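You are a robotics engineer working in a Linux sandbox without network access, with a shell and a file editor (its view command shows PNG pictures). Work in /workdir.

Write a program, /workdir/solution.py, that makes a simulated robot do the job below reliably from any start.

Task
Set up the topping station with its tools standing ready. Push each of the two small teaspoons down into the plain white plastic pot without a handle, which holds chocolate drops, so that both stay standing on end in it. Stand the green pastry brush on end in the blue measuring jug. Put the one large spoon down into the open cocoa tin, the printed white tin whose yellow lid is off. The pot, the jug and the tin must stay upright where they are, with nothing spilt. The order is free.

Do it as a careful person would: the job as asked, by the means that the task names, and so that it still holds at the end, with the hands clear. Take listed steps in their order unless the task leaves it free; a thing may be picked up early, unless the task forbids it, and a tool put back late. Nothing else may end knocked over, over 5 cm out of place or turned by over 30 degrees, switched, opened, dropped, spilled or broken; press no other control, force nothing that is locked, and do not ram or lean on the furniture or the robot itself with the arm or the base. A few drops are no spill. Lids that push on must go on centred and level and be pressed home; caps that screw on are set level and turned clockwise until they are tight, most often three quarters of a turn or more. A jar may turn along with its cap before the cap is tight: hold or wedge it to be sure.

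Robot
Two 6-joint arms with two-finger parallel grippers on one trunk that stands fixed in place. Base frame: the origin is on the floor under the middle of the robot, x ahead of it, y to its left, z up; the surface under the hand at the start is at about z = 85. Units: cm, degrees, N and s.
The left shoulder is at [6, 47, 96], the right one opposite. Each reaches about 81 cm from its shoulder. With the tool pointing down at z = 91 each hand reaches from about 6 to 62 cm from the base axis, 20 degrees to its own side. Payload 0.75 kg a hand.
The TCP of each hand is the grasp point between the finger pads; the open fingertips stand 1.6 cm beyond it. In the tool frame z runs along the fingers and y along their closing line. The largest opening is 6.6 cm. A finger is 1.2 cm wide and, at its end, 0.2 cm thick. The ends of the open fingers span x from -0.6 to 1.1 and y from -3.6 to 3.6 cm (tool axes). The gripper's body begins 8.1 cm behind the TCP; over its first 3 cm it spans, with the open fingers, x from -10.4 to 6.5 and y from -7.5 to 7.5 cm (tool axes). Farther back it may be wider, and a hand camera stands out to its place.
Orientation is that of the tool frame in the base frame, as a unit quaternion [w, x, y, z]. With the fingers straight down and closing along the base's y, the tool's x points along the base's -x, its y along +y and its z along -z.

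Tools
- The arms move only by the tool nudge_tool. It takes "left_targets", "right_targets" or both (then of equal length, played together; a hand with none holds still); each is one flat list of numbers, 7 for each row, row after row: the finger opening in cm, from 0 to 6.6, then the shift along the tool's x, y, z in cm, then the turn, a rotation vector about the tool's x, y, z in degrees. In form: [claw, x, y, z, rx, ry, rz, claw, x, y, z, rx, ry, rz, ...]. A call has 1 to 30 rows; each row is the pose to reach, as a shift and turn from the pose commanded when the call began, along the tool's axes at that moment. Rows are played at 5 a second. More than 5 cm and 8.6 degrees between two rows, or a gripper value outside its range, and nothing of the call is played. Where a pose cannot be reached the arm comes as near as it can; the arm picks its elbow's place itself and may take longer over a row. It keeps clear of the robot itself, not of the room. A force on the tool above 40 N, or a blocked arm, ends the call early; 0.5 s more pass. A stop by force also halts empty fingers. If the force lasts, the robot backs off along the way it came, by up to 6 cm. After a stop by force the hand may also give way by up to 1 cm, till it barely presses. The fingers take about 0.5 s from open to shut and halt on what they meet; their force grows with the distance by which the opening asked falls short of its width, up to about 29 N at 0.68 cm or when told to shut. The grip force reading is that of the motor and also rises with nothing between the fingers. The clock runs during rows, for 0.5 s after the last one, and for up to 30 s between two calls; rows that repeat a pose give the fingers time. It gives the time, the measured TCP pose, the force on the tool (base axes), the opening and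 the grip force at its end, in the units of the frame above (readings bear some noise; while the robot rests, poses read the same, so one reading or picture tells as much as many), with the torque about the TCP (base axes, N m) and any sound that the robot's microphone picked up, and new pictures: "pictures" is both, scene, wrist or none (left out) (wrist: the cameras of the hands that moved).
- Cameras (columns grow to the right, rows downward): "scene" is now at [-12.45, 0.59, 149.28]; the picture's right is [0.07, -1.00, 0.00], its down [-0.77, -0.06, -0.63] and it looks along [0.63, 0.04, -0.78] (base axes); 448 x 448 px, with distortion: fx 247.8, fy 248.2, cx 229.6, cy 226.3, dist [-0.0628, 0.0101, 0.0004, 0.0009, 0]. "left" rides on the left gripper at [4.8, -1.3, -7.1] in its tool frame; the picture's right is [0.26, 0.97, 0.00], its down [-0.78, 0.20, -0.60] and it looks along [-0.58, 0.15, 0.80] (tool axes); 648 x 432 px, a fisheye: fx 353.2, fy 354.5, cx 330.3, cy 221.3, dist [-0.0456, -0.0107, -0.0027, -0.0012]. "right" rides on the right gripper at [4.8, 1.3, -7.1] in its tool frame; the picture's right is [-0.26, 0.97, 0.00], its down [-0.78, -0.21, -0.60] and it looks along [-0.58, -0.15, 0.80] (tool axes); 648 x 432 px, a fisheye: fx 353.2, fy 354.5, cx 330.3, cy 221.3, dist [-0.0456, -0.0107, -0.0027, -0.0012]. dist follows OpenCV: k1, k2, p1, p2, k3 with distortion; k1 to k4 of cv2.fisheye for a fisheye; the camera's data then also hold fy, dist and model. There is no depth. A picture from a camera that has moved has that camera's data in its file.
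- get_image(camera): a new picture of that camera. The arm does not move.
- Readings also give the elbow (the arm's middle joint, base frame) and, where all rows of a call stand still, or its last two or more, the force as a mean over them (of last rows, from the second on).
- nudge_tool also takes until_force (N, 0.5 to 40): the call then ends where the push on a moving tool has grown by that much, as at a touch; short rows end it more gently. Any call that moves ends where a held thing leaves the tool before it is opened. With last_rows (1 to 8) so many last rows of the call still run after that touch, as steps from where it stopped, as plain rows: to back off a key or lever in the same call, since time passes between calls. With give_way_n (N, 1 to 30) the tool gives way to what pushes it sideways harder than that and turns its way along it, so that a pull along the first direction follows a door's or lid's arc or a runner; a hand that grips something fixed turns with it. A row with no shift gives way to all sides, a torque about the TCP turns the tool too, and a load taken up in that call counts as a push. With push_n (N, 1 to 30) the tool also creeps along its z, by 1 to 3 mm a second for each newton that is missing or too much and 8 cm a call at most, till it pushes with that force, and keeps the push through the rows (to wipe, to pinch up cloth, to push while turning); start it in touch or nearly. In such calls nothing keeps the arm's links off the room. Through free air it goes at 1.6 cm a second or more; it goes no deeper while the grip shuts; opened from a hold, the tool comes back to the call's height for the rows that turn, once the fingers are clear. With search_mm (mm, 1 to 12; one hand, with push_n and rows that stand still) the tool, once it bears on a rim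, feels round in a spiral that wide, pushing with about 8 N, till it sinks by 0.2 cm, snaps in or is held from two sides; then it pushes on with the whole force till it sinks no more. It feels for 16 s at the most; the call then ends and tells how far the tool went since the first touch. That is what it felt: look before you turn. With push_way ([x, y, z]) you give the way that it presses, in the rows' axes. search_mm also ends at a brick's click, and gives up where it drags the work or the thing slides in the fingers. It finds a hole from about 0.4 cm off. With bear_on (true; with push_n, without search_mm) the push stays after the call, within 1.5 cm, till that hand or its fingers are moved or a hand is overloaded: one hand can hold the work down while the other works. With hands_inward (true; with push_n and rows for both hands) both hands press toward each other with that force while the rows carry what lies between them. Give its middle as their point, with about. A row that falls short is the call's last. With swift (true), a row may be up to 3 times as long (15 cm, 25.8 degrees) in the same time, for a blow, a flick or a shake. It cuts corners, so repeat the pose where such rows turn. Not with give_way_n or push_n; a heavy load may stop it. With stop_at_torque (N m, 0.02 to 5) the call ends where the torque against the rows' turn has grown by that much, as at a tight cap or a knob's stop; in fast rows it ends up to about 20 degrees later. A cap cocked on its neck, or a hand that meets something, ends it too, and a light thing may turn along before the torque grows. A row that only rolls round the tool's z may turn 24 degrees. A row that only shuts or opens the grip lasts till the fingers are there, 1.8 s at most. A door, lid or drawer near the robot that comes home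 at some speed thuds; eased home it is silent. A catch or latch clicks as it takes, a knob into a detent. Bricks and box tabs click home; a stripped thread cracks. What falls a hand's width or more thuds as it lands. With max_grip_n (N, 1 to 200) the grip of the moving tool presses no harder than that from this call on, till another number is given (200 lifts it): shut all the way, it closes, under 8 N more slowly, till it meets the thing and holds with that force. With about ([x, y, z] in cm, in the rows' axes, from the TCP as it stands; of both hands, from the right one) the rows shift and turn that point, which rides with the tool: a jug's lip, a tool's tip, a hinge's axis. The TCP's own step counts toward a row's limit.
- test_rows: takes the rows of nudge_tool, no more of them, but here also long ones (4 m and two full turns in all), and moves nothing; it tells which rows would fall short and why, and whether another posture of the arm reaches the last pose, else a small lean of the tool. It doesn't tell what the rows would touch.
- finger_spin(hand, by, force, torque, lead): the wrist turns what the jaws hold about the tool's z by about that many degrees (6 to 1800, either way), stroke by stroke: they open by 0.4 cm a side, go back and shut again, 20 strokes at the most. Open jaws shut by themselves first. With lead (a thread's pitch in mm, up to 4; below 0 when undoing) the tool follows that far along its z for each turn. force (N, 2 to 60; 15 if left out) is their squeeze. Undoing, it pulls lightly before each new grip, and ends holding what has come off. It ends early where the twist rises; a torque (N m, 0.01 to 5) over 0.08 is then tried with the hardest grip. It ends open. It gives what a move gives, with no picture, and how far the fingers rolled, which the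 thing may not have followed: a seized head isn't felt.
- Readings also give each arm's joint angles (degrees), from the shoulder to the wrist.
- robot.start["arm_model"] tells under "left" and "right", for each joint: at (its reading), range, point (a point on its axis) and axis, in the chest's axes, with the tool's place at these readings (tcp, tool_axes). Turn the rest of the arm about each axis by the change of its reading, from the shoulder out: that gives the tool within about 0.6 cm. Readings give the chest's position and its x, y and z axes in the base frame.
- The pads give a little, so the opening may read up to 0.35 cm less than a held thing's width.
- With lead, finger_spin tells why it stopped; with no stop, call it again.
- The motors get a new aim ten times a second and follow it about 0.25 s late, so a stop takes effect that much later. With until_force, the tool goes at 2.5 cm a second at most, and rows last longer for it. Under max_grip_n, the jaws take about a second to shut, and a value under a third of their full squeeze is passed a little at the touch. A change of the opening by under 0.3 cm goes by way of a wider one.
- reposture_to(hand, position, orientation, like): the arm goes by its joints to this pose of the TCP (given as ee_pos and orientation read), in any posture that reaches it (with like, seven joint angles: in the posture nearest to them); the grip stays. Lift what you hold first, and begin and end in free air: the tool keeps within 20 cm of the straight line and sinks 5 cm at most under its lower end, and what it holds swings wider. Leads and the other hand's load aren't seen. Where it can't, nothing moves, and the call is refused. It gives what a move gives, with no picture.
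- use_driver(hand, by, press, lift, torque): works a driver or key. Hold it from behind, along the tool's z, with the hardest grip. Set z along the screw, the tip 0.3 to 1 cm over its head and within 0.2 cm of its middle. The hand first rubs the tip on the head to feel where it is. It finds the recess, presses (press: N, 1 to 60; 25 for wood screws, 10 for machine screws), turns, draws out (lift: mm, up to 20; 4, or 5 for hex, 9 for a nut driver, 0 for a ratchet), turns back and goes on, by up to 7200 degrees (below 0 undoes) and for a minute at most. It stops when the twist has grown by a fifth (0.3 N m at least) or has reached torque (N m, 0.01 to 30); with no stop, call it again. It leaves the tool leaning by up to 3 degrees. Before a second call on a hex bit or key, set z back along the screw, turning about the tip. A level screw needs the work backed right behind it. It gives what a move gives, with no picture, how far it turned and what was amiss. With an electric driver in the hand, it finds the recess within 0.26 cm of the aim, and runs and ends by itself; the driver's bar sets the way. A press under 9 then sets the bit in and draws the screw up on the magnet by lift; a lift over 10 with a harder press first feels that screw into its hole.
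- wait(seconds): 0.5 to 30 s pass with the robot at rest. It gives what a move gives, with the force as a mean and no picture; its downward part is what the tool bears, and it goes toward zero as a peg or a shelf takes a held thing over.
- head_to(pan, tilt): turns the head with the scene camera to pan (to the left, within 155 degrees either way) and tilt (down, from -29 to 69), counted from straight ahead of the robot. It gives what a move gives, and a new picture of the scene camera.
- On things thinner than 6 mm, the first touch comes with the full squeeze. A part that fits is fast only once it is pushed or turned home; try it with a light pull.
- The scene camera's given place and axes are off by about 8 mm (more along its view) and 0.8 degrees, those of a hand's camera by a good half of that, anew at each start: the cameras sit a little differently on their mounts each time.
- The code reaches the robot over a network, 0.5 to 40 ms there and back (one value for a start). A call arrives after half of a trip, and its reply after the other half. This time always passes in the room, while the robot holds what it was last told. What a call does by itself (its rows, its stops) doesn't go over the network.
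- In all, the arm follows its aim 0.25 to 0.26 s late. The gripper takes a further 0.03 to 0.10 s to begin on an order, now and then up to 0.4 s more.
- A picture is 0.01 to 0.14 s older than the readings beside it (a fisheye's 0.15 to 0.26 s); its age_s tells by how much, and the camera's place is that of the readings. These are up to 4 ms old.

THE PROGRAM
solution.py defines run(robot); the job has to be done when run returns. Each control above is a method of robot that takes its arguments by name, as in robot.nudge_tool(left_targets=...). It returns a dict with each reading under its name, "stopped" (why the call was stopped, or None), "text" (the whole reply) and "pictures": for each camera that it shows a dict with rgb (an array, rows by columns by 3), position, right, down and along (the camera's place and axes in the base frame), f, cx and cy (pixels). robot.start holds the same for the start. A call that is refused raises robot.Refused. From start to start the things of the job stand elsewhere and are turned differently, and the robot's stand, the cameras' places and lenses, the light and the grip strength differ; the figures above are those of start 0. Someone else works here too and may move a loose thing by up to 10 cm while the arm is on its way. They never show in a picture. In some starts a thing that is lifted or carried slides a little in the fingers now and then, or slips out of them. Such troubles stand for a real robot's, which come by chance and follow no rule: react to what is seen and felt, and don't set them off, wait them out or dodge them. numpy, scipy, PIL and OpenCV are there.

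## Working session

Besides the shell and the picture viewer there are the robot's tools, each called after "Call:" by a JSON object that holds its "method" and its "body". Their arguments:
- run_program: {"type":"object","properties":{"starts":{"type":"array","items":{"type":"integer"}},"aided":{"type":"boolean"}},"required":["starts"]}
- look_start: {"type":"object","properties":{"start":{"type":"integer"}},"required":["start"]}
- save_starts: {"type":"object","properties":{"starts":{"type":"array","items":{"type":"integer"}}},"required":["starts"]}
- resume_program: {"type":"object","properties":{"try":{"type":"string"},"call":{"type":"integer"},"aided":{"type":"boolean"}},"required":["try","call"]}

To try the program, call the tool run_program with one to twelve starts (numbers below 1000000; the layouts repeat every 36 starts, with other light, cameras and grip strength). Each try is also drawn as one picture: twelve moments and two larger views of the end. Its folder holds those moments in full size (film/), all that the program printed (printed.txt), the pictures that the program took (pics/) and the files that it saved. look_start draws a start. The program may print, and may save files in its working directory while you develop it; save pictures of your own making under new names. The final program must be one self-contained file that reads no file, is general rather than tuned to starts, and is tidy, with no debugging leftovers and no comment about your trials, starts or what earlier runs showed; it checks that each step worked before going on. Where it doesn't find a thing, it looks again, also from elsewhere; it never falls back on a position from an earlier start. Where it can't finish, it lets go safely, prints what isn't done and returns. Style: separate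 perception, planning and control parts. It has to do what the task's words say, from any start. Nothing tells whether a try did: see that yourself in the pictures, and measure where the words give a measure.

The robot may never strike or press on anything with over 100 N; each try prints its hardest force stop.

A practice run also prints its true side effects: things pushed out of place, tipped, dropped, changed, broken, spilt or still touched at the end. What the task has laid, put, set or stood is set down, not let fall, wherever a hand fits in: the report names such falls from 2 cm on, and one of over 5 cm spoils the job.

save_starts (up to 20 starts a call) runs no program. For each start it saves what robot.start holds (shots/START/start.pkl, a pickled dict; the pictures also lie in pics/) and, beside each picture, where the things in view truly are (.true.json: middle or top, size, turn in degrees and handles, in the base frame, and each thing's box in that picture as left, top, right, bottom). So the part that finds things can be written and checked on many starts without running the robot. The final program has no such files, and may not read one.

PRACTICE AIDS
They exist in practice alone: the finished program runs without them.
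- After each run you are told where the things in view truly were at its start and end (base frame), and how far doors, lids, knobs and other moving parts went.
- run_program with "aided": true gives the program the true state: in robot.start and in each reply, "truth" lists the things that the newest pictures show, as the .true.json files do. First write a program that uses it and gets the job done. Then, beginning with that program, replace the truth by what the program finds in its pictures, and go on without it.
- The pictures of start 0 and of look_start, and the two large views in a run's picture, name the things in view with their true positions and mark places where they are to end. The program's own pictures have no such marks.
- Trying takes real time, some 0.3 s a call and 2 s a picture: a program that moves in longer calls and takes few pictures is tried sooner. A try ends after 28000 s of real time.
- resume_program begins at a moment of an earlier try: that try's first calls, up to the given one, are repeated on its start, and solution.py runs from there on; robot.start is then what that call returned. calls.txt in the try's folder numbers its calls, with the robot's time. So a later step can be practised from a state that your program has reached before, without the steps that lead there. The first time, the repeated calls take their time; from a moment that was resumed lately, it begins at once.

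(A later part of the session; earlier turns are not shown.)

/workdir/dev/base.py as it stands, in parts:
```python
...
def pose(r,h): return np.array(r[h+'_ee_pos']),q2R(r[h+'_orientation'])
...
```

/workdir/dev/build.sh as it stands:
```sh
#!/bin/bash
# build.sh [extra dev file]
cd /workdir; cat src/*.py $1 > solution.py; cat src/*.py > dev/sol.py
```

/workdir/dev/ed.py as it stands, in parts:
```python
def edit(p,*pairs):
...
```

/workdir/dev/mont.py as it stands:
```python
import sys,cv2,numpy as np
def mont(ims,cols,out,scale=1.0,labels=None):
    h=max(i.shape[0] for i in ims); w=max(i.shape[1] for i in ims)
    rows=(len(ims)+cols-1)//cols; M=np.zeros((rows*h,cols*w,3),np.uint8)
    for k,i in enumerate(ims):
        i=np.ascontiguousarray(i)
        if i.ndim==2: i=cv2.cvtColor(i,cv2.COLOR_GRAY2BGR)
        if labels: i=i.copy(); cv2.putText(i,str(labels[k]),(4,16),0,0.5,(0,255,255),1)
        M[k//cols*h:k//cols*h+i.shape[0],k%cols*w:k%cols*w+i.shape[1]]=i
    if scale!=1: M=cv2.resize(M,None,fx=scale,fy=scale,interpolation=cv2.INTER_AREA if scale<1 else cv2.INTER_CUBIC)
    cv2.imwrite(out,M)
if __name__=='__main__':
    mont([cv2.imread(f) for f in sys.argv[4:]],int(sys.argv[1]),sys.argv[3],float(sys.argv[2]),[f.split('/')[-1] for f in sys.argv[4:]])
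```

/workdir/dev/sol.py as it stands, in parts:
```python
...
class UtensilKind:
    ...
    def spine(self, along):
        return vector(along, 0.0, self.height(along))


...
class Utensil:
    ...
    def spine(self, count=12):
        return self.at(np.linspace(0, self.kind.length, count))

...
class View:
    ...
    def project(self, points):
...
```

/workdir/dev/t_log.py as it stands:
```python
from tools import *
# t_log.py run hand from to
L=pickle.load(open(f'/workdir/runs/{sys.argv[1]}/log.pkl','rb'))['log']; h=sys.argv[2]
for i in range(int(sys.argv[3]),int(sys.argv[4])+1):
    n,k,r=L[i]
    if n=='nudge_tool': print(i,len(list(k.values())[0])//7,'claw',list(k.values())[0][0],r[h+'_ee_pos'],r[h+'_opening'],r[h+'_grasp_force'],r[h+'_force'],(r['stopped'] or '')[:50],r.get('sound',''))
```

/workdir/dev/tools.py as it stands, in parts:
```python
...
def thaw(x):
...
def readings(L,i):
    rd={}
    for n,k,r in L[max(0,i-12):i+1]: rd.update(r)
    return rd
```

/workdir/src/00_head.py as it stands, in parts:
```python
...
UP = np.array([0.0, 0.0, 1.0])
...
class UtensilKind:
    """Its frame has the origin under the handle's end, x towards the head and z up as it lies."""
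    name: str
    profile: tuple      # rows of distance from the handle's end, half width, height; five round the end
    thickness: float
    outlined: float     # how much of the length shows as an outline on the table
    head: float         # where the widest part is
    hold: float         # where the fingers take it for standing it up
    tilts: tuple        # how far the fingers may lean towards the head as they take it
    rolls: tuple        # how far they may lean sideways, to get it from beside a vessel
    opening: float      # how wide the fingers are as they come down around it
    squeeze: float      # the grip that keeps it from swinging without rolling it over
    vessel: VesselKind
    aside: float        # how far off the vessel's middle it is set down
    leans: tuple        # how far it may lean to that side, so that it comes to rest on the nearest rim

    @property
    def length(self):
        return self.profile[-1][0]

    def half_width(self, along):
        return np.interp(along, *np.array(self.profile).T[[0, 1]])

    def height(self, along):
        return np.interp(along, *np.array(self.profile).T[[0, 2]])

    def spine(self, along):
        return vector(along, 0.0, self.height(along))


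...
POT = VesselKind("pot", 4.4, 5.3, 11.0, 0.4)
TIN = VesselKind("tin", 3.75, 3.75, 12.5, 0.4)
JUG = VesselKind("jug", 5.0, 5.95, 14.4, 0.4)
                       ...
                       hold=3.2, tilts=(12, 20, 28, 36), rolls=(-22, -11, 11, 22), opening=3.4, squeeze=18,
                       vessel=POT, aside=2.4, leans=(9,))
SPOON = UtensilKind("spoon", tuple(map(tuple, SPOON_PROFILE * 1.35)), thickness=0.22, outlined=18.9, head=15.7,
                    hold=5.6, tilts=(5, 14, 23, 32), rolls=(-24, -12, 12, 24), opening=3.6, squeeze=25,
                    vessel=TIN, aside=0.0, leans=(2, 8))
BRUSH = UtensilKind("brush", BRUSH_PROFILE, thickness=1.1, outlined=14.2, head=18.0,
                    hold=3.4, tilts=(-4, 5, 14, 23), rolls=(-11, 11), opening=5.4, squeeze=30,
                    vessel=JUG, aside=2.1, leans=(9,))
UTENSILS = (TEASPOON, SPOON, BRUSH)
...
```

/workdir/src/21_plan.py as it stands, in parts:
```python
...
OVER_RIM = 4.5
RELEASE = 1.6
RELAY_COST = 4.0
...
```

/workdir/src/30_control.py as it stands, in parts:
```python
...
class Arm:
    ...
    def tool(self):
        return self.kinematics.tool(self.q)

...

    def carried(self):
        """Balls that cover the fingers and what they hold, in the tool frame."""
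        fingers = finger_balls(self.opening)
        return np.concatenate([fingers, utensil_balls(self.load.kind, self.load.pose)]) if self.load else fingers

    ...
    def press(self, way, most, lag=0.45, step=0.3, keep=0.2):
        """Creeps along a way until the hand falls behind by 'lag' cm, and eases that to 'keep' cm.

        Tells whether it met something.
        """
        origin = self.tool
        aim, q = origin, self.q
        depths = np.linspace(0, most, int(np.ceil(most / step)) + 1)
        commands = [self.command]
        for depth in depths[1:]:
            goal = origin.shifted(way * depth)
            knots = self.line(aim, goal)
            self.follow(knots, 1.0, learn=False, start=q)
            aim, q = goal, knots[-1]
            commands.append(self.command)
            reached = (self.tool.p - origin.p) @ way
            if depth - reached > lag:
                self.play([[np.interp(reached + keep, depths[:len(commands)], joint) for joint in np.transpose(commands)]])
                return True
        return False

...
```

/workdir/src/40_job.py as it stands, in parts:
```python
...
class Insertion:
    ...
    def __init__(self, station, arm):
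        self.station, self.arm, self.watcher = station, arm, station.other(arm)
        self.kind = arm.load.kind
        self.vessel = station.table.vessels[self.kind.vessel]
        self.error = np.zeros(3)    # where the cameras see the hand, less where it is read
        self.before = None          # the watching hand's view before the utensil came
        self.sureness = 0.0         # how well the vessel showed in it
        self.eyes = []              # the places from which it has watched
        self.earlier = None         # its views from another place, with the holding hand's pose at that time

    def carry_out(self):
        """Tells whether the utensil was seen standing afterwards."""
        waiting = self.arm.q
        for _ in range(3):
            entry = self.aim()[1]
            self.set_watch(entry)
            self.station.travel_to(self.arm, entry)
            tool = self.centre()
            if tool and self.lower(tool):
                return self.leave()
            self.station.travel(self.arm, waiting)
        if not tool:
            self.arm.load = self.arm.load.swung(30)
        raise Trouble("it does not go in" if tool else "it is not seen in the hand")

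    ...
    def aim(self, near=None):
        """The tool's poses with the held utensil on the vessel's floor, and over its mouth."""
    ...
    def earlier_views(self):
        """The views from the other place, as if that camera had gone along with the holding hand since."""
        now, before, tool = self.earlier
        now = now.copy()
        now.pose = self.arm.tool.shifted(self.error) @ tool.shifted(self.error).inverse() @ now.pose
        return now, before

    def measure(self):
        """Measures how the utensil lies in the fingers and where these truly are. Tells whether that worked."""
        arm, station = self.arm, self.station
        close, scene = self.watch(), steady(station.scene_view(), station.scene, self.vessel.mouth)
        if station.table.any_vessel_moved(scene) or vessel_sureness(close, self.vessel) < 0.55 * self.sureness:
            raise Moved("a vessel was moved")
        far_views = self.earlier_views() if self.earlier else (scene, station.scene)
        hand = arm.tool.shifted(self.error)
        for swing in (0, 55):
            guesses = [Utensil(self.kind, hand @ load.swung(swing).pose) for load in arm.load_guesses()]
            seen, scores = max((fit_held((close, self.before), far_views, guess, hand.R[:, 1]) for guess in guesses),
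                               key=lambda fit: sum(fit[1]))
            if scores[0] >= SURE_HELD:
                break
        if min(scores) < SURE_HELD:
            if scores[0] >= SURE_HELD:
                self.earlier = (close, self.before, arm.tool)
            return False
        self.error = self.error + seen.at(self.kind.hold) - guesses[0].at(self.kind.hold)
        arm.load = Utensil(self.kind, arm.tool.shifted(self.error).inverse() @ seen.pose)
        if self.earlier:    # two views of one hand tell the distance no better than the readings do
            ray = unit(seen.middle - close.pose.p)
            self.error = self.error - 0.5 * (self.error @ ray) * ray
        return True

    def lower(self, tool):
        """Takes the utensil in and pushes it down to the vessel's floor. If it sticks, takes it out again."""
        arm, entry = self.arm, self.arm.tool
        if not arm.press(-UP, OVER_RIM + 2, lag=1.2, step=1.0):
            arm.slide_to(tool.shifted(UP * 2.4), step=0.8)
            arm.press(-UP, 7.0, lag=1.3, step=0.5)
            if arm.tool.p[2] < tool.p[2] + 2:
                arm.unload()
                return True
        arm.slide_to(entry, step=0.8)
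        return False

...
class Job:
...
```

```bash
cd /workdir/dev; python t_log.py 017_start50 right 42 56; echo; python t_log.py 017_start40 right 60 76; echo;  python t_log.py 017_start103 right 102 118; echo; python t_log.py 017_start103 right 53 62; cat t_creep.py
```

```text
42 3 claw 0.0 [62.08, -24.23, 115.33] 2.19 23.9 [3.1, 0.8, 5.5]  
43 16 claw 0.0 [63.43, -23.32, 105.57] 2.19 24.0 [3.6, 0.5, 5.1]  
44 3 claw 0.0 [63.25, -23.54, 105.26] 2.19 23.8 [20.0, 5.0, -2.6]  
45 3 claw 0.0 [63.28, -23.6, 104.75] 2.19 23.6 [2.9, 2.3, 5.3]  
46 2 claw 0.0 [63.29, -23.64, 104.35] 2.19 24.1 [3.2, 1.3, 5.0]  
47 2 claw 0.0 [63.37, -23.65, 103.8] 2.19 24.1 [2.2, 1.0, 5.8]  
48 2 claw 0.0 [63.3, -23.68, 103.22] 2.19 23.9 [1.3, 2.1, 5.2]  
49 2 claw 0.0 [63.37, -23.69, 103.02] 2.19 23.8 [3.5, 2.7, 6.5]  
50 2 claw 0.0 [63.35, -23.71, 102.99] 2.19 23.8 [-2.3, 0.6, 8.1]  
51 2 claw 0.0 [63.38, -23.74, 102.99] 2.19 24.3 [3.7, 1.8, 9.8]  
52 2 claw 0.0 [63.39, -23.69, 102.97] 2.19 23.8 [5.1, 1.9, 11.5]  
53 1 claw 0.0 [63.23, -23.72, 102.45] 2.2 24.3 [-5.7, -1.7, 1.5]  
54 3 claw 0.0 [63.1, -23.68, 102.52] 2.2 24.6 [-0.2, 0.8, -7.6]  
55 2 claw 3.8000000000000003 [63.1, -23.69, 102.6] 3.8 0.0 [0.0, -0.5, -8.2]  
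56 11 claw 3.8000000000000003 [63.19, -23.76, 113.36] 3.8 0.0 [-0.5, 1.1, -8.1]  

60 2 claw 0.0 [47.18, -16.67, 114.96] 2.18 32.9 [2.9, 2.2, 7.3]  
61 16 claw 0.0 [45.78, -17.02, 105.15] 2.18 32.3 [4.5, 1.6, 6.4]  
62 3 claw 0.0 [45.68, -16.92, 104.78] 2.18 33.1 [0.9, -1.9, 5.4]  
63 3 claw 0.0 [45.64, -16.75, 104.31] 2.18 32.5 [1.5, 1.6, 5.4]  
64 2 claw 0.0 [45.63, -16.75, 103.94] 2.18 32.7 [2.4, 2.6, 5.9]  
65 2 claw 0.0 [45.62, -16.72, 103.43] 2.18 32.6 [2.4, 1.5, 6.5]  
66 2 claw 0.0 [45.59, -16.73, 103.18] 2.18 32.7 [0.3, 1.0, 8.0]  
67 2 claw 0.0 [45.49, -16.71, 103.1] 2.18 32.8 [-1.6, -2.1, 11.5]  
68 2 claw 0.0 [45.53, -16.63, 102.27] 2.18 32.6 [0.3, -1.2, 8.5]  
69 2 claw 0.0 [45.55, -16.65, 101.58] 2.18 32.2 [1.4, 1.2, 8.5]  
70 2 claw 0.0 [45.49, -16.69, 101.53] 2.18 32.5 [-0.8, -1.7, 10.1]  
71 2 claw 0.0 [45.44, -16.69, 101.48] 2.18 32.8 [-3.1, -2.5, 11.9]  
72 2 claw 0.0 [45.36, -16.69, 101.44] 2.18 32.9 [-5.3, -5.8, 16.1]  
73 1 claw 0.0 [45.48, -16.56, 101.44] 2.18 33.1 [0.3, 0.3, 1.6]  
74 3 claw 0.0 [45.37, -16.38, 101.81] 2.18 33.7 [5.2, 8.0, -10.7]  
75 2 claw 3.7800000000000002 [45.36, -16.39, 101.85] 3.78 0.1 [5.0, 6.9, -9.3]  
76 10 claw 3.7800000000000002 [45.38, -16.25, 112.7] 3.78 0.1 [-1.0, -0.8, -11.0]  

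102 2 claw 0.0 [55.02, -28.9, 117.03] 2.18 31.4 [18.6, 1.7, 7.3]  
103 16 claw 0.0 [56.17, -27.69, 107.1] 2.18 30.9 [1.9, -0.2, 5.5]  
104 3 claw 0.0 [56.09, -27.7, 106.72] 2.18 31.9 [15.7, 3.3, -2.0]  
105 3 claw 0.0 [56.03, -27.61, 106.46] 2.18 31.1 [1.8, -1.6, 5.7]  
106 2 claw 0.0 [56.11, -27.59, 105.98] 2.18 31.4 [1.7, -2.5, 5.7]  
107 2 claw 0.0 [56.09, -27.6, 105.44] 2.18 31.8 [1.9, -0.7, 6.1]  
108 2 claw 0.0 [56.05, -27.59, 104.94] 2.18 31.9 [1.0, -1.4, 7.0]  
109 2 claw 0.0 [56.03, -27.58, 104.48] 2.18 31.6 [1.4, -1.2, 6.5]  
110 2 claw 0.0 [55.99, -27.58, 103.9] 2.18 31.9 [2.3, -0.9, 6.5]  
111 2 claw 0.0 [56.02, -27.59, 103.66] 2.18 31.4 [2.3, -1.6, 6.6]  
112 2 claw 0.0 [56.06, -27.51, 103.61] 2.15 31.8 [4.7, 0.3, 10.1]  
113 2 claw 0.0 [56.07, -27.47, 103.58] 2.15 31.6 [4.4, -0.1, 11.9]  
114 1 claw 0.0 [56.06, -27.52, 103.54] 2.18 31.8 [-1.1, -0.5, 2.8]  
115 3 claw 0.0 [55.99, -27.44, 103.63] 2.18 31.4 [1.8, 0.9, -8.3]  
116 3 claw 0.0 [55.93, -27.37, 103.73] 2.15 31.8 [0.7, 2.5, -9.3]  
117 2 claw 3.75 [55.95, -27.39, 103.94] 3.76 0.0 [5.3, 0.1, -6.1]  
118 9 claw 3.75 [55.82, -27.39, 114.94] 3.76 0.2 [1.1, 1.5, -9.1]  

54 4 claw 5.4 [29.94, -39.73, 88.24] 5.45 0.0 [2.4, -1.9, 8.6]  
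55 3 claw 5.4 [30.06, -39.63, 87.96] 5.45 0.0 [2.3, -1.1, 6.5]  
56 2 claw 5.4 [30.0, -39.63, 87.71] 5.45 0.1 [0.7, 0.5, 8.6]  
57 2 claw 5.4 [30.02, -39.64, 87.47] 5.45 0.0 [1.8, -1.1, 7.7]  
58 2 claw 5.4 [30.05, -39.65, 87.0] 5.45 0.2 [2.7, -0.6, 7.0]  
59 2 claw 5.4 [30.0, -39.66, 86.89] 5.45 0.2 [3.5, -2.8, 15.3]  
60 2 claw 5.4 [30.04, -39.67, 86.88] 5.51 2.0 [0.7, -3.9, 27.6]  
61 2 claw 5.4 [30.15, -39.6, 86.88] 5.81 0.1 [0.3, -0.4, 1.2] stopped in row 2 (right hand): the force on the to 
62 14 claw 5.4 [30.14, -39.72, 104.23] 5.41 0.0 [1.7, 0.8, -9.2]  
from tools import *
for d in sorted(glob.glob(f'/workdir/runs/{sys.argv[1]}')):
    L=pickle.load(open(d+'/log.pkl','rb'))['log']; print(d[-11:]); S={}
    clock=0
    for n,k,r in L:
        clock=r.get('clock',clock)
        T=r.get('truth') or []
        if not r.get('pictures'): continue
        for kind,nm in((POT,'teaspoon'),(TIN,'spoon'),(JUG,'pastry brush')):
            v=[t for t in T if t['name'].endswith(kind.name)]
            if not v: continue
            foot=np.array([*v[0]['centre'][:2],85])-(1.5*heading(v[0]['yaw']) if kind is JUG else 0)
            for t in T:
                c=np.array(t['centre'])-foot
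                if t['name']==nm and 4<c[2]<12 and norm(c[:2])<6:
                    key=next((k for k in S if k[0]==nm and abs(wrapped(k[1]-bearing(c)))<35),(nm,round(bearing(c))))
                    S.setdefault(key,[]).append((clock,norm(c[:2]),c[2],t['tilt'],t['yaw']))
    for k,v in S.items(): print('  ',k,' | '.join('%.0fs r%.1f z%.1f t%d y%d'%v[i] for i in sorted(set(np.linspace(0,len(v)-1,5).astype(int)))))
```

```bash
cd /workdir/dev; cat t8.py; cat t_held.py; rm -f m.png; OMP_NUM_THREADS=1 timeout 300 python t8.py 017_start103:275 017_start103:286 017_start103:289
```

```text
from tools import *
# held fits: t8.py run:call ...
ims=[];labs=[]
for spec in sys.argv[1:]:
    run,i=spec.split(':')
    for tag,(c,f,g,cl),r,T in notes(run,'fit_held',[int(i)]):
        steady(c[0],c[1],g.tip); s,sc=fit_held(c,f,g,cl); print(tag,np.round(sc,2),s.at(g.kind.hold)-g.at(g.kind.hold))
        for vw,b in (c,f):
            w=min(int(30*vw.scale_at(g.middle)),430); z=280/w
            dm=cv2.cvtColor((change_map(vw,b,g.middle)*255).astype(np.uint8),cv2.COLOR_GRAY2BGR)
            P=g.at(g.kind.length*0.65); cc=vw.project(P).astype(int); o=np.array([np.clip(cc[0]-w//2,0,dm.shape[1]-w),np.clip(cc[1]-w//2,0,dm.shape[0]-w)])
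            for k,src in enumerate((bgr(vw),dm)):
                im=crop(src,vw,P,w,w,z)
                if k:
                    for p in (vw.project(s.spine(9))-o)*z: cv2.circle(im,(int(p[0]),int(p[1])),1,(0,0,255),-1)
                ims.append(im[:280,:280]); labs.append(tag[9:])
        break
mont(ims,4,'m.png',labels=labs)
from tools import *
from multiprocessing import Pool
import sol
def rel(T,kind):
    v=[t for t in T if t['name'].endswith(kind.vessel.name)]; u=[t for t in T if t['name'].split()[-1]==kind.name and t['centre'][2]>100]
    if not(v and u): return None,None
    u=max(u,key=lambda t:t['centre'][2]); foot=np.array([*v[0]['centre'][:2],85])-(1.5*heading(v[0]['yaw']) if kind is BRUSH else 0)
    return np.array(u['centre'])-foot,u
def mid(u): k=u.kind; return u.pose.point([k.length/2,0,0.5*k.height(k.head)+0.15+0.13*(k is BRUSH)])
def job(d):
    L=pickle.load(open(f'/workdir/runs/{d}/log.pkl','rb')); out=[]; ves=None; first=False
    for n,i,a,r,T in L['notes']:
        if n=='align_view': ves=thaw(a[1]); first=True
        if n!='fit_held': continue
        c,f,g,cl=thaw(a); t,tu=rel(T,g.kind)
        if t is None: continue
        steady(c[0],c[1],ves.mouth)
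        if f[0].fisheye:
            p=f[0].pose; steady(f[0],f[1],ves.mouth); f[0].pose=p
        else: steady(f[0],f[1],ves.mouth)
        s,sc=sol.fit_held(c,f,g,cl)
        ray=unit((s.middle-c[0].pose.p)*[1,1,0]); A=np.array([ray,np.cross(UP,ray),UP])
        cross=90-abs(90-angle_between(s.middle-c[0].pose.p,s.middle-f[0].pose.p))
        dirn=heading(tu['yaw'])*abs(np.cos(np.radians(tu['tilt'])))
        out.append(dict(tag=f'{d[:3]}_{d[9:]}:{i}',kind=g.kind.name[0],first=first,eg=A@(mid(g)-ves.foot-t),es=A@(mid(s)-ves.foot-t),sc=sc,cross=cross,fish=f[0].fisheye,
            tg=angle_between(g.pose.R[:,2],UP)-tu['tilt'],ts=angle_between(s.pose.R[:,2],UP)-tu['tilt'],sway=c[0].centre-c[1].centre,fsway=f[0].centre-f[1].centre)); first=False
    return out
if __name__=='__main__':
    ds=[d.split('/')[-1] for r in sys.argv[1:] for d in sorted(glob.glob(f'/workdir/runs/{r}/'.rstrip('/')))]
    cv2.setNumThreads(1); np.set_printoptions(precision=1)
    with Pool(2,maxtasksperchild=1) as p: R=[x for o in p.map(job,ds,1) for x in o]
    pickle.dump(R,open('held.pkl','wb'))
    ok=[r for r in R if min(r['sc'])>=SURE_HELD]
    for r in ok:
        if norm(r['es'])>1.2 or abs(r['ts'])>4: print(r['tag'],r['kind'],'F'*r['fish'],f"x{r['cross']:.0f}",np.round(r['sc'],2).tolist(),'guess',r['eg'],'fit',r['es'],f"tilt {r['tg']:.0f} {r['ts']:.0f}",r['sway'])
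    for k in 'tsb':
        o=[r for r in ok if r['kind']==k]; E=np.array([r['es'] for r in o]); G=np.array([r['eg'] for r in R if r['first'] and r['kind']==k])
        print(k,len(o),'of',sum(r['kind']==k for r in R),'mean',E.mean(0),'rms',np.sqrt((E**2).mean(0)).round(2).tolist(),'tilt rms %.1f'%np.sqrt(np.mean([r['ts']**2 for r in o])),'| first guess median abs',np.median(abs(G),0),'90%',np.percentile(abs(G),90,0))
    print('sway',np.percentile([norm(r['sway']) for r in R],[50,90,100]),'scene',np.percentile([norm(r['fsway']) for r in R if not r['fish']],[50,90,100]))
017_start103:275 [0.68 0.06] [0.16 0.92 0.23]
017_start103:286 [0.4  0.24] [-4.55  3.42  0.7 ]
017_start103:289 [0.5 0.2] [-2.12  0.35  0.7 ]
```

View /workdir/dev/m.png

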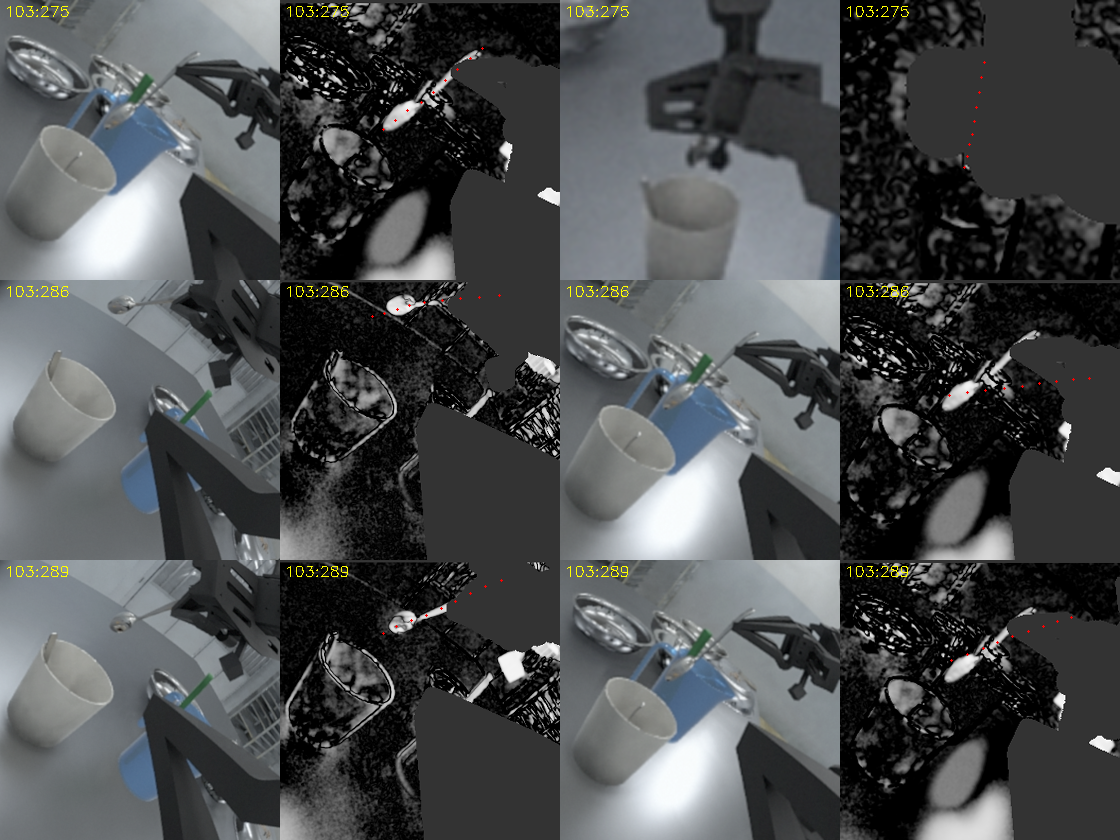

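```bash
cd /workdir/dev; cat t_inhand.py; python t_inhand.py 017_start103 right teaspoon 268 292; python - <<'EOF'
from tools import *
L=pickle.load(open('/workdir/runs/017_start103/log.pkl','rb'))
for n,i,a,r,T in L['notes']:
    if n=='fit_held' and i in(275,286,289):
        c,f,g,cl=thaw(a); s=thaw(r)[0]
        print(i,'eye',c[0].pose.p,'g mid',g.middle,'g dir',g.pose.R[:,0],'fit mid',s.middle,'dir',s.pose.R[:,0],'px',c[0].project(g.spine(3)))
        print([ (t['name'],t['centre'],t['size'],t['yaw'],t['tilt'],t.get('foot_top_z')) for t in T if t['name'] in('teaspoon','chocolate drop pot')])
    if n=='align_view' and i in(270,281): v,ves,_=thaw(a); print('align',i,v.pose.p,ves.foot)
for i in range(275,290):
    n,k,r=L['log'][i]; print(i,n,list(k)[:1],r.get('right_ee_pos'),r.get('right_orientation'),r.get('left_ee_pos'))
EOF
```

```text
from tools import *
L=pickle.load(open(f'/workdir/runs/{sys.argv[1]}/log.pkl','rb'))['log']; h=sys.argv[2]; name=sys.argv[3]
for i in range(int(sys.argv[4]),int(sys.argv[5])+1):
    n,k,r=L[i]; rd=readings(L,i); T=tool_of(rd,h)
    if not r.get('pictures'): continue
    for t in r.get('truth') or []:
        c=T.inverse().point(np.array(t['centre']))
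        if t['name']==name and norm(c)<14: print(i,list(r['pictures']),'in tool',c,'tilt',t['tilt'],'yaw',t['yaw'],'tool z',T.R[:,2],'open',rd[h+'_opening'])
270 ['left'] in tool [ 3.58 -0.06  3.39] tilt 20 yaw 81.0 tool z [ 0.08  0.59 -0.81] open 0.69
274 ['left'] in tool [ 3.49 -0.14  3.37] tilt 103 yaw 11.0 tool z [ 0.92  0.07 -0.39] open 0.69
275 ['scene'] in tool [ 3.53 -0.14  3.28] tilt 103 yaw 11.0 tool z [ 0.92  0.07 -0.39] open 0.69
281 ['left'] in tool [ 3.56 -0.01  3.38] tilt 22 yaw 81.0 tool z [ 0.07  0.57 -0.82] open 0.69
285 ['left'] in tool [ 0.7  -0.    5.54] tilt 90 yaw 12.0 tool z [ 0.92  0.07 -0.38] open 0.13
286 ['scene'] in tool [ 0.7  -0.    5.54] tilt 90 yaw 12.0 tool z [ 0.92  0.07 -0.38] open 0.13
288 ['left'] in tool [0.76 0.07 5.57] tilt 85 yaw 5.0 tool z [ 0.82 -0.02 -0.58] open 0.13
289 ['scene'] in tool [0.76 0.07 5.57] tilt 85 yaw 5.0 tool z [ 0.82 -0.02 -0.58] open 0.13
align 270 [ 59.68  28.59 115.53] [ 59.34 -10.78  85.  ]
275 eye [ 60.84  28.   116.77] g mid [ 57.25 -10.84 107.57] g dir [ 0.23  0.03 -0.97] fit mid [ 57.55  -9.83 107.81] dir [ 0.25  0.05 -0.97] px [[457.44  47.27]
 [413.51  88.09]
 [368.23 123.51]]
[('teaspoon', [57.4, -10.9, 107.8], [14.0, 2.9, 1.4], 11.0, 103, [100.7, 114.8]), ('chocolate drop pot', [58.9, -10.8, 90.5], [11.0, 10.7, 11.0], 3.0, 0, [85.0, 96.0])]
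align 281 [ 30.91   5.47 113.54] [ 59.34 -10.78  85.  ]
286 eye [ 33.5    6.72 111.54] g mid [ 57.29 -10.96 107.79] g dir [ 0.1  -0.13 -0.99] fit mid [ 55.08  -6.69 110.12] dir [ 0.65  0.07 -0.76] px [[505.4    6.91]
 [447.08  58.76]
 [398.56 111.97]]
[('teaspoon', [60.6, -10.7, 109.8], [14.0, 2.9, 1.4], 12.0, 90, [104.2, 115.3]), ('chocolate drop pot', [58.9, -10.8, 90.5], [11.0, 10.7, 11.0], 3.0, 0, [85.0, 96.0]), ('teaspoon', [59.2, -7.2, 92.4], [14.0, 2.9, 1.4], -75.0, 93, [85.2, 99.5])]
286 eye [ 33.5    6.72 111.54] g mid [ 57.29 -11.   107.79] g dir [ 0.08  0.15 -0.98] fit mid [ 57.64  -8.49 110.16] dir [ 0.33  0.28 -0.9 ] px [[506.68   8.35]
 [447.37  58.98]
 [386.58 105.8 ]]
[('teaspoon', [60.6, -10.7, 109.8], [14.0, 2.9, 1.4], 12.0, 90, [104.2, 115.3]), ('chocolate drop pot', [58.9, -10.8, 90.5], [11.0, 10.7, 11.0], 3.0, 0, [85.0, 96.0]), ('teaspoon', [59.2, -7.2, 92.4], [14.0, 2.9, 1.4], -75.0, 93, [85.2, 99.5])]
289 eye [ 33.5    6.72 111.54] g mid [ 57.75 -11.98 107.66] g dir [ 0.13  0.16 -0.98] fit mid [ 56.39 -11.12 108.5 ] dir [ 0.28  0.27 -0.92] px [[512.05  15.3 ]
 [452.62  62.27]
 [392.38 104.98]]
[('teaspoon', [60.3, -13.6, 106.7], [14.0, 2.9, 1.4], 5.0, 85, [100.2, 113.2]), ('chocolate drop pot', [58.9, -10.8, 90.5], [11.0, 10.7, 11.0], 3.0, 0, [85.0, 96.0]), ('teaspoon', [59.2, -7.2, 92.4], [14.0, 2.9, 1.4], -75.0, 93, [85.2, 99.5])]
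289 eye [ 33.5    6.72 111.54] g mid [ 57.75 -11.94 107.66] g dir [ 0.13 -0.12 -0.98] fit mid [ 54.29  -9.15 108.24] dir [ 0.52  0.05 -0.85] px [[510.81  13.87]
 [452.34  62.04]
 [403.89 111.44]]
[('teaspoon', [60.3, -13.6, 106.7], [14.0, 2.9, 1.4], 5.0, 85, [100.2, 113.2]), ('chocolate drop pot', [58.9, -10.8, 90.5], [11.0, 10.7, 11.0], 3.0, 0, [85.0, 96.0]), ('teaspoon', [59.2, -7.2, 92.4], [14.0, 2.9, 1.4], -75.0, 93, [85.2, 99.5])]
275 get_image ['camera'] None None None
276 nudge_tool ['right_targets'] [40.06, -20.38, 112.15] [0.079, 0.29, 0.872, 0.387] [59.02, 21.37, 110.6]
277 nudge_tool ['right_targets'] [32.38, -29.7, 97.48] [-0.203, 0.719, 0.625, 0.227] [59.03, 21.36, 110.57]
278 nudge_tool ['left_targets'] [32.4, -29.77, 97.36] [-0.203, 0.72, 0.624, 0.226] [41.62, 2.49, 118.46]
279 nudge_tool ['left_targets'] [32.41, -29.79, 97.31] [-0.202, 0.721, 0.623, 0.226] [34.0, -2.95, 113.28]
280 nudge_tool ['left_targets'] [32.43, -29.81, 97.3] [-0.202, 0.721, 0.623, 0.226] [36.68, 1.23, 108.65]
281 get_image ['camera'] None None None
282 nudge_tool ['right_targets'] [47.09, -24.08, 146.98] [0.564, 0.145, 0.671, 0.459] [36.75, 1.33, 108.41]
283 nudge_tool ['right_targets'] [55.98, -11.16, 114.33] [0.56, -0.02, 0.827, 0.039] [36.78, 1.37, 108.3]
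284 nudge_tool ['right_targets'] [55.76, -11.06, 112.57] [0.555, -0.027, 0.831, 0.023] [36.79, 1.37, 108.29]
285 get_image ['camera'] None None None
286 get_image ['camera'] None None None
287 nudge_tool ['right_targets'] [56.2, -13.5, 110.54] [0.458, -0.045, 0.887, -0.032] [36.78, 1.37, 108.23]
288 get_image ['camera'] None None None
289 get_image ['camera'] None None None
```

```bash
cd /workdir && cat > dev/x.py <<'EOF'
from ed import edit
edit('src/00_head.py',
("    leans: tuple        # how far it may lean to that side, so that it comes to rest on the nearest rim\n",
 "    leans: tuple        # how far it may lean to that side, so that it comes to rest on the nearest rim\n"
 "    push: float         # how far the hand is sent beyond where it stops; a hard push makes a tip skid on a bare floor\n"),
("vessel=POT, aside=2.4, leans=(9,))","vessel=POT, aside=2.4, leans=(9,), push=1.3)"),
("vessel=TIN, aside=0.0, leans=(2, 8))","vessel=TIN, aside=0.0, leans=(2, 8), push=1.1)"),
("vessel=JUG, aside=2.1, leans=(9,))","vessel=JUG, aside=2.6, leans=(7.5,), push=0.65)"))
edit('src/21_plan.py',("RELEASE = 1.6","RELEASE = 1.3"))
edit('src/40_job.py',
("arm.press(-UP, 7.0, lag=1.3, step=0.5)","arm.press(-UP, 7.0, lag=self.kind.push, step=0.38 * self.kind.push)"),
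("        self.earlier = None         # its views from another place, with the holding hand's pose at that time\n",
 "        self.earlier = None         # its views from another place, with the holding hand's pose and opening then\n"),
("        now, before, tool = self.earlier\n","        now, before, tool, _ = self.earlier\n"),
("        far_views = self.earlier_views() if","        if self.earlier and abs(arm.opening - self.earlier[3]) > 0.15:     # it has slipped since\n            self.earlier = None\n        far_views = self.earlier_views() if"),
("self.earlier = (close, self.before, arm.tool)","self.earlier = (close, self.before, arm.tool, arm.opening)"),
("        for _ in range(3):\n            entry = self.aim()[1]","        for _ in range(4):\n            entry = self.aim()[1]"))
edit('src/30_control.py',
("    def carried(self):","    @property\n    def force(self):\n        return np.array(self.link.readings[self.hand + \"_force\"])\n\n    def carried(self):"),
('''        """Creeps along a way until the hand falls behind by 'lag' cm, and eases that to 'keep' cm.

        Tells whether it met something.
''','''        """Creeps along a way until the hand falls behind by 'lag' cm or stalls with force; eases that to 'keep' cm.

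        Tells whether it met something.
'''),
("        commands = [self.command]\n        for depth in depths[1:]:","        commands, reached = [self.command], 0.0\n        for depth in depths[1:]:"),
("            reached = (self.tool.p - origin.p) @ way\n            if depth - reached > lag:\n",
 "            before, reached = reached, (self.tool.p - origin.p) @ way\n            if depth - reached > lag or (reached - before < 0.3 * step and -self.force @ way > 22):\n"),
("np.interp(reached + keep, depths","np.interp(min(reached + keep, depth - step), depths"))
EOF
cd dev && python x.py && cat > only_brush.py <<'EOF'
_ji=Job.__init__
def ji(s,r): _ji(s,r); s.todo=[BRUSH]
Job.__init__=ji
EOF
python - <<'EOF'
# z force in free downward steps vs stalls, all logged runs
from tools import *
rows=[]
for d in sorted(glob.glob('/workdir/runs/01[237]_*')):
    L=pickle.load(open(d+'/log.pkl','rb'))['log']; prev=None
    for i,(n,k,r) in enumerate(L):
        if n!='nudge_tool': continue
        key=list(k)[0]; h=key[:-8]; z=r[h+'_ee_pos'][2]
        if prev and prev[0]==h and len(k[key])<=21 and k[key][0]==prev[2]:
            rows.append((prev[1]-z,r[h+'_force'][2],z,d[-11:],i))
        prev=(h,z,k[key][0])
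big=[r for r in rows if r[1]>17]
print(len(rows)); 
for r in big: print('%.2f %.0f z%.1f'%r[:3],r[3:],end=' ; ')
EOF
```

```text
2410
0.01 21 z86.7 ('/012_start0', 197) ; 0.00 30 z86.7 ('/012_start0', 198) ; 0.01 24 z87.0 ('/012_start0', 253) ; 0.01 32 z87.0 ('/012_start0', 254) ; 0.03 18 z87.1 ('012_start13', 99) ; 0.00 18 z86.9 ('012_start13', 230) ; 0.01 24 z86.8 ('012_start13', 286) ; -0.01 32 z86.8 ('012_start13', 287) ; 0.00 18 z86.8 ('012_start13', 288) ; 0.02 22 z86.8 ('012_start13', 309) ; 0.01 32 z86.7 ('012_start13', 310) ; -0.01 19 z86.8 ('012_start13', 311) ; 0.01 21 z86.6 ('012_start27', 21) ; 0.02 19 z86.5 ('012_start27', 150) ; 0.00 21 z86.8 ('012_start32', 204) ; 0.24 17 z86.6 ('012_start32', 259) ; 0.02 32 z86.6 ('012_start32', 260) ; 0.01 20 z86.7 ('013_start38', 19) ; 0.01 22 z86.7 ('013_start38', 73) ; 0.01 18 z86.7 ('013_start39', 19) ; 0.03 18 z100.3 ('013_start39', 55) ; 0.01 22 z87.3 ('013_start39', 78) ; 0.00 17 z86.5 ('013_start39', 133) ; 0.00 20 z86.5 ('013_start39', 143) ; 0.00 19 z86.7 ('013_start39', 152) ; 0.00 20 z86.3 ('013_start39', 195) ; 0.00 19 z86.3 ('013_start39', 205) ; 0.00 20 z86.3 ('013_start39', 225) ; 0.00 18 z86.2 ('013_start41', 240) ; 0.00 18 z86.8 ('013_start41', 318) ; 0.01 19 z86.8 ('013_start49', 18) ; -0.01 29 z86.8 ('013_start49', 19) ; 0.00 21 z86.8 ('013_start51', 20) ; 0.00 21 z86.6 ('013_start51', 76) ; 0.00 20 z87.3 ('013_start58', 17) ; 0.00 18 z86.6 ('013_start58', 58) ; 0.03 17 z103.0 ('013_start58', 87) ; 0.01 19 z86.6 ('013_start58', 110) ; 0.01 22 z86.6 ('013_start58', 111) ; 0.03 18 z86.9 ('013_start64', 18) ; 0.02 21 z86.9 ('013_start64', 19) ; 0.01 24 z86.8 ('013_start64', 81) ; 0.03 19 z86.9 ('013_start64', 96) ; 0.01 20 z86.8 ('013_start64', 118) ; -0.01 19 z86.8 ('013_start64', 142) ; -0.02 21 z86.7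 ('013_start64', 157) ; -0.04 30 z86.8 ('013_start64', 158) ; 0.00 23 z86.8 ('013_start64', 180) ; 0.00 20 z86.9 ('013_start64', 379) ; 0.05 22 z86.7 ('013_start67', 18) ; 0.00 37 z86.7 ('013_start67', 19) ; 0.01 22 z86.7 ('013_start67', 129) ; 0.00 18 z86.9 ('17_start103', 22) ; 0.01 28 z86.9 ('17_start103', 60) ; 0.01 23 z86.7 ('17_start103', 79) ; 0.00 35 z86.7 ('17_start103', 80) ; 0.01 25 z86.4 ('17_start103', 209) ; 0.01 20 z86.5 ('17_start103', 262) ; 0.00 27 z86.5 ('17_start103', 263) ; 0.01 17 z86.7 ('17_start103', 335) ; 0.00 25 z86.6 ('017_start40', 98) ; 0.00 23 z86.6 ('017_start40', 154) ; 0.00 19 z86.8 ('017_start40', 217) ; 0.00 18 z86.8 ('017_start40', 228) ; 0.00 18 z86.5 ('017_start40', 268) ; 0.01 17 z86.5 ('017_start50', 21) ; 0.01 19 z86.5 ('017_start50', 22) ; 0.00 19 z86.7 ('017_start50', 77) ; 0.00 18 z87.0 ('017_start50', 136) ; 0.00 21 z86.7 ('017_start74', 31) ; 0.01 22 z86.7 ('017_start74', 91) ; 0.00 19 z98.6 ('017_start74', 124) ; 
```

```bash
cd /workdir && sed -i 's/-self.force @ way > 22/-self.force @ way > 16/' src/30_control.py && cat dev/logger.py dev/only_brush.py > /tmp/extra.py && dev/build.sh /tmp/extra.py && python -c "import ast;ast.parse(open('solution.py').read())"
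```

```text
(no output)
```

Call:
{"method": "run_program", "body": {"starts": [74,50,40,43,45,47], "aided": true}}

```text
start 74: the program ran to its end; ended at 121 s after 73 calls; force stops 0; side effects: none; picture: runs/018_start74/film.png
truly, at the start (base frame, cm): teaspoon middle [47.5, 15.4, 85.7], turned -78.0 degrees; chocolate drop pot middle [61.3, 3.5, 90.5], turned -75.0 degrees; teaspoon middle [39.0, 1.2, 85.7], turned -150.0 degrees; pastry brush middle [39.6, -21.7, 85.5], turned -54.0 degrees; measuring jug middle [63.8, -27.0, 92.2], turned 52.0 degrees; spoon middle [39.1, 31.7, 85.9], turned -97.0 degrees; cocoa tin middle [49.7, 28.1, 91.3], turned -93.0 degrees
truly, at the end (base frame, cm): teaspoon middle [47.5, 15.4, 85.7], turned -78.0 degrees; chocolate drop pot middle [61.3, 3.5, 90.5], turned -75.0 degrees; teaspoon middle [39.0, 1.2, 85.7], turned -150.0 degrees; pastry brush middle [66.3, -25.6, 95.7], turned -145.0 degrees; measuring jug middle [63.8, -27.0, 92.2], turned 52.0 degrees; spoon middle [39.1, 31.7, 85.9], turned -97.0 degrees; cocoa tin middle [49.7, 28.1, 91.3], turned -93.0 degrees
The topping station is set up.

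start 50: the program ran to its end; ended at 152 s after 90 calls; force stops 0; side effects: none; picture: runs/018_start50/film.png
truly, at the start (base frame, cm): teaspoon middle [43.8, 7.0, 85.7], turned -78.0 degrees; chocolate drop pot middle [54.4, 3.8, 90.5], turned 84.0 degrees; teaspoon middle [36.4, 19.5, 85.7], turned 93.0 degrees; pastry brush middle [30.2, -11.9, 85.5], turned -93.0 degrees; measuring jug middle [59.3, -24.5, 92.2], turned 126.0 degrees; spoon middle [46.8, 26.8, 85.9], turned 100.0 degrees; cocoa tin middle [56.9, 15.8, 91.3], turned 98.0 degrees
truly, at the end (base frame, cm): teaspoon middle [43.8, 7.0, 85.7], turned -78.0 degrees; chocolate drop pot middle [54.4, 3.8, 90.5], turned 84.0 degrees; teaspoon middle [36.4, 19.5, 85.7], turned 93.0 degrees; pastry brush middle [56.5, -27.5, 95.7], turned 45.0 degrees; measuring jug middle [59.3, -24.5, 92.2], turned 126.0 degrees; spoon middle [46.8, 26.8, 85.9], turned 100.0 degrees; cocoa tin middle [56.9, 15.8, 91.3], turned 98.0 degrees
brush: the brush is not in the hand
The topping station is set up.

start 40: the program ran to its end; ended at 207 s after 94 calls; force stops 0; side effects: none; picture: runs/018_start40/film.png
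truly, at the start (base frame, cm): teaspoon middle [49.7, 17.4, 85.7], turned -101.0 degrees; chocolate drop pot middle [63.1, 12.3, 90.5], turned -31.0 degrees; teaspoon middle [30.8, 21.2, 85.7], turned 4.0 degrees; pastry brush middle [32.6, -6.3, 85.5], turned -140.0 degrees; measuring jug middle [50.5, -14.8, 92.2], turned -83.0 degrees; spoon middle [38.7, 39.0, 85.9], turned -76.0 degrees; cocoa tin middle [62.4, 26.1, 91.3], turned -80.0 degrees; tapered steel bowl middle [57.1, -63.0, 88.0], turned -90.0 degrees
truly, at the end (base frame, cm): teaspoon middle [49.7, 17.4, 85.7], turned -101.0 degrees; chocolate drop pot middle [63.1, 12.3, 90.5], turned -31.0 degrees; teaspoon middle [30.8, 21.2, 85.7], turned 4.0 degrees; pastry brush middle [46.5, -14.3, 95.5], turned 22.0 degrees; measuring jug middle [50.4, -14.7, 92.2], turned -83.0 degrees; spoon middle [38.7, 39.0, 85.9], turned -76.0 degrees; cocoa tin middle [62.4, 26.1, 91.3], turned -80.0 degrees
The topping station is set up.

start 43: the program ran to its end; ended at 104 s after 64 calls; force stops 0; side effects: none; picture: runs/018_start43/film.png
truly, at the start (base frame, cm): teaspoon middle [41.7, -16.6, 85.7], turned 60.0 degrees; chocolate drop pot middle [54.6, -9.9, 90.5], turned -109.0 degrees; teaspoon middle [31.6, -8.6, 85.7], turned -71.0 degrees; pastry brush middle [30.7, -35.8, 85.5], turned -60.0 degrees; measuring jug middle [65.8, -28.7, 92.2], turned -68.0 degrees; spoon middle [43.9, 17.3, 85.9], turned 97.0 degrees; cocoa tin middle [62.0, 6.7, 91.3], turned -10.0 degrees
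truly, at the end (base frame, cm): teaspoon middle [41.7, -16.6, 85.7], turned 60.0 degrees; chocolate drop pot middle [54.6, -9.9, 90.5], turned -109.0 degrees; teaspoon middle [31.6, -8.6, 85.7], turned -71.0 degrees; pastry brush middle [63.2, -30.8, 95.7], turned 34.0 degrees; measuring jug middle [65.8, -28.7, 92.2], turned -67.0 degrees; spoon middle [43.9, 17.3, 85.9], turned 97.0 degrees; cocoa tin middle [62.0, 6.7, 91.3], turned -10.0 degrees
The topping station is set up.

start 45: the program ran to its end; ended at 118 s after 67 calls; force stops 0; side effects: none; picture: runs/018_start45/film.png
truly, at the start (base frame, cm): teaspoon middle [33.8, -6.8, 85.7], turned 2.0 degrees; chocolate drop pot middle [61.3, 4.2, 90.5], turned 31.0 degrees; teaspoon middle [38.9, 10.0, 85.7], turned 11.0 degrees; pastry brush middle [44.5, -17.1, 85.5], turned 3.0 degrees; measuring jug middle [68.6, -17.1, 92.2], turned -173.0 degrees; spoon middle [38.2, 31.7, 85.9], turned -125.0 degrees; cocoa tin middle [64.0, 20.5, 91.3], turned 97.0 degrees
truly, at the end (base frame, cm): teaspoon middle [33.8, -6.8, 85.7], turned 2.0 degrees; chocolate drop pot middle [61.3, 4.2, 90.5], turned 31.0 degrees; teaspoon middle [38.9, 10.0, 85.7], turned 11.0 degrees; pastry brush middle [66.9, -19.3, 95.6], turned 45.0 degrees; measuring jug middle [68.6, -17.1, 92.2], turned -173.0 degrees; spoon middle [38.2, 31.7, 85.9], turned -125.0 degrees; cocoa tin middle [64.0, 20.5, 91.3], turned 97.0 degrees
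The topping station is set up.

start 47: the program ran to its end; ended at 136 s after 70 calls; force stops 0; side effects: none; picture: runs/018_start47/film.png
truly, at the start (base frame, cm): teaspoon middle [43.3, 11.9, 85.7], turned 0.0 degrees; chocolate drop pot middle [59.1, 12.2, 90.5], turned -30.0 degrees; teaspoon middle [29.3, 24.5, 85.7], turned 133.0 degrees; pastry brush middle [31.2, 2.1, 85.5], turned 173.0 degrees; measuring jug middle [55.0, -8.1, 92.2], turned -51.0 degrees; spoon middle [40.6, 42.8, 85.9], turned -15.0 degrees; cocoa tin middle [58.8, 29.7, 91.3], turned -26.0 degrees; tapered steel bowl middle [57.1, -63.0, 88.0], turned -90.0 degrees
truly, at the end (base frame, cm): teaspoon middle [43.3, 11.9, 85.7], turned 0.0 degrees; chocolate drop pot middle [59.1, 12.2, 90.5], turned -30.0 degrees; teaspoon middle [29.3, 24.5, 85.7], turned 133.0 degrees; pastry brush middle [50.8, -4.2, 95.4], turned -20.0 degrees; measuring jug middle [55.0, -8.1, 92.2], turned -51.0 degrees; spoon middle [40.6, 42.8, 85.9], turned -15.0 degrees; cocoa tin middle [58.8, 29.7, 91.3], turned -26.0 degrees
The topping station is set up.
```

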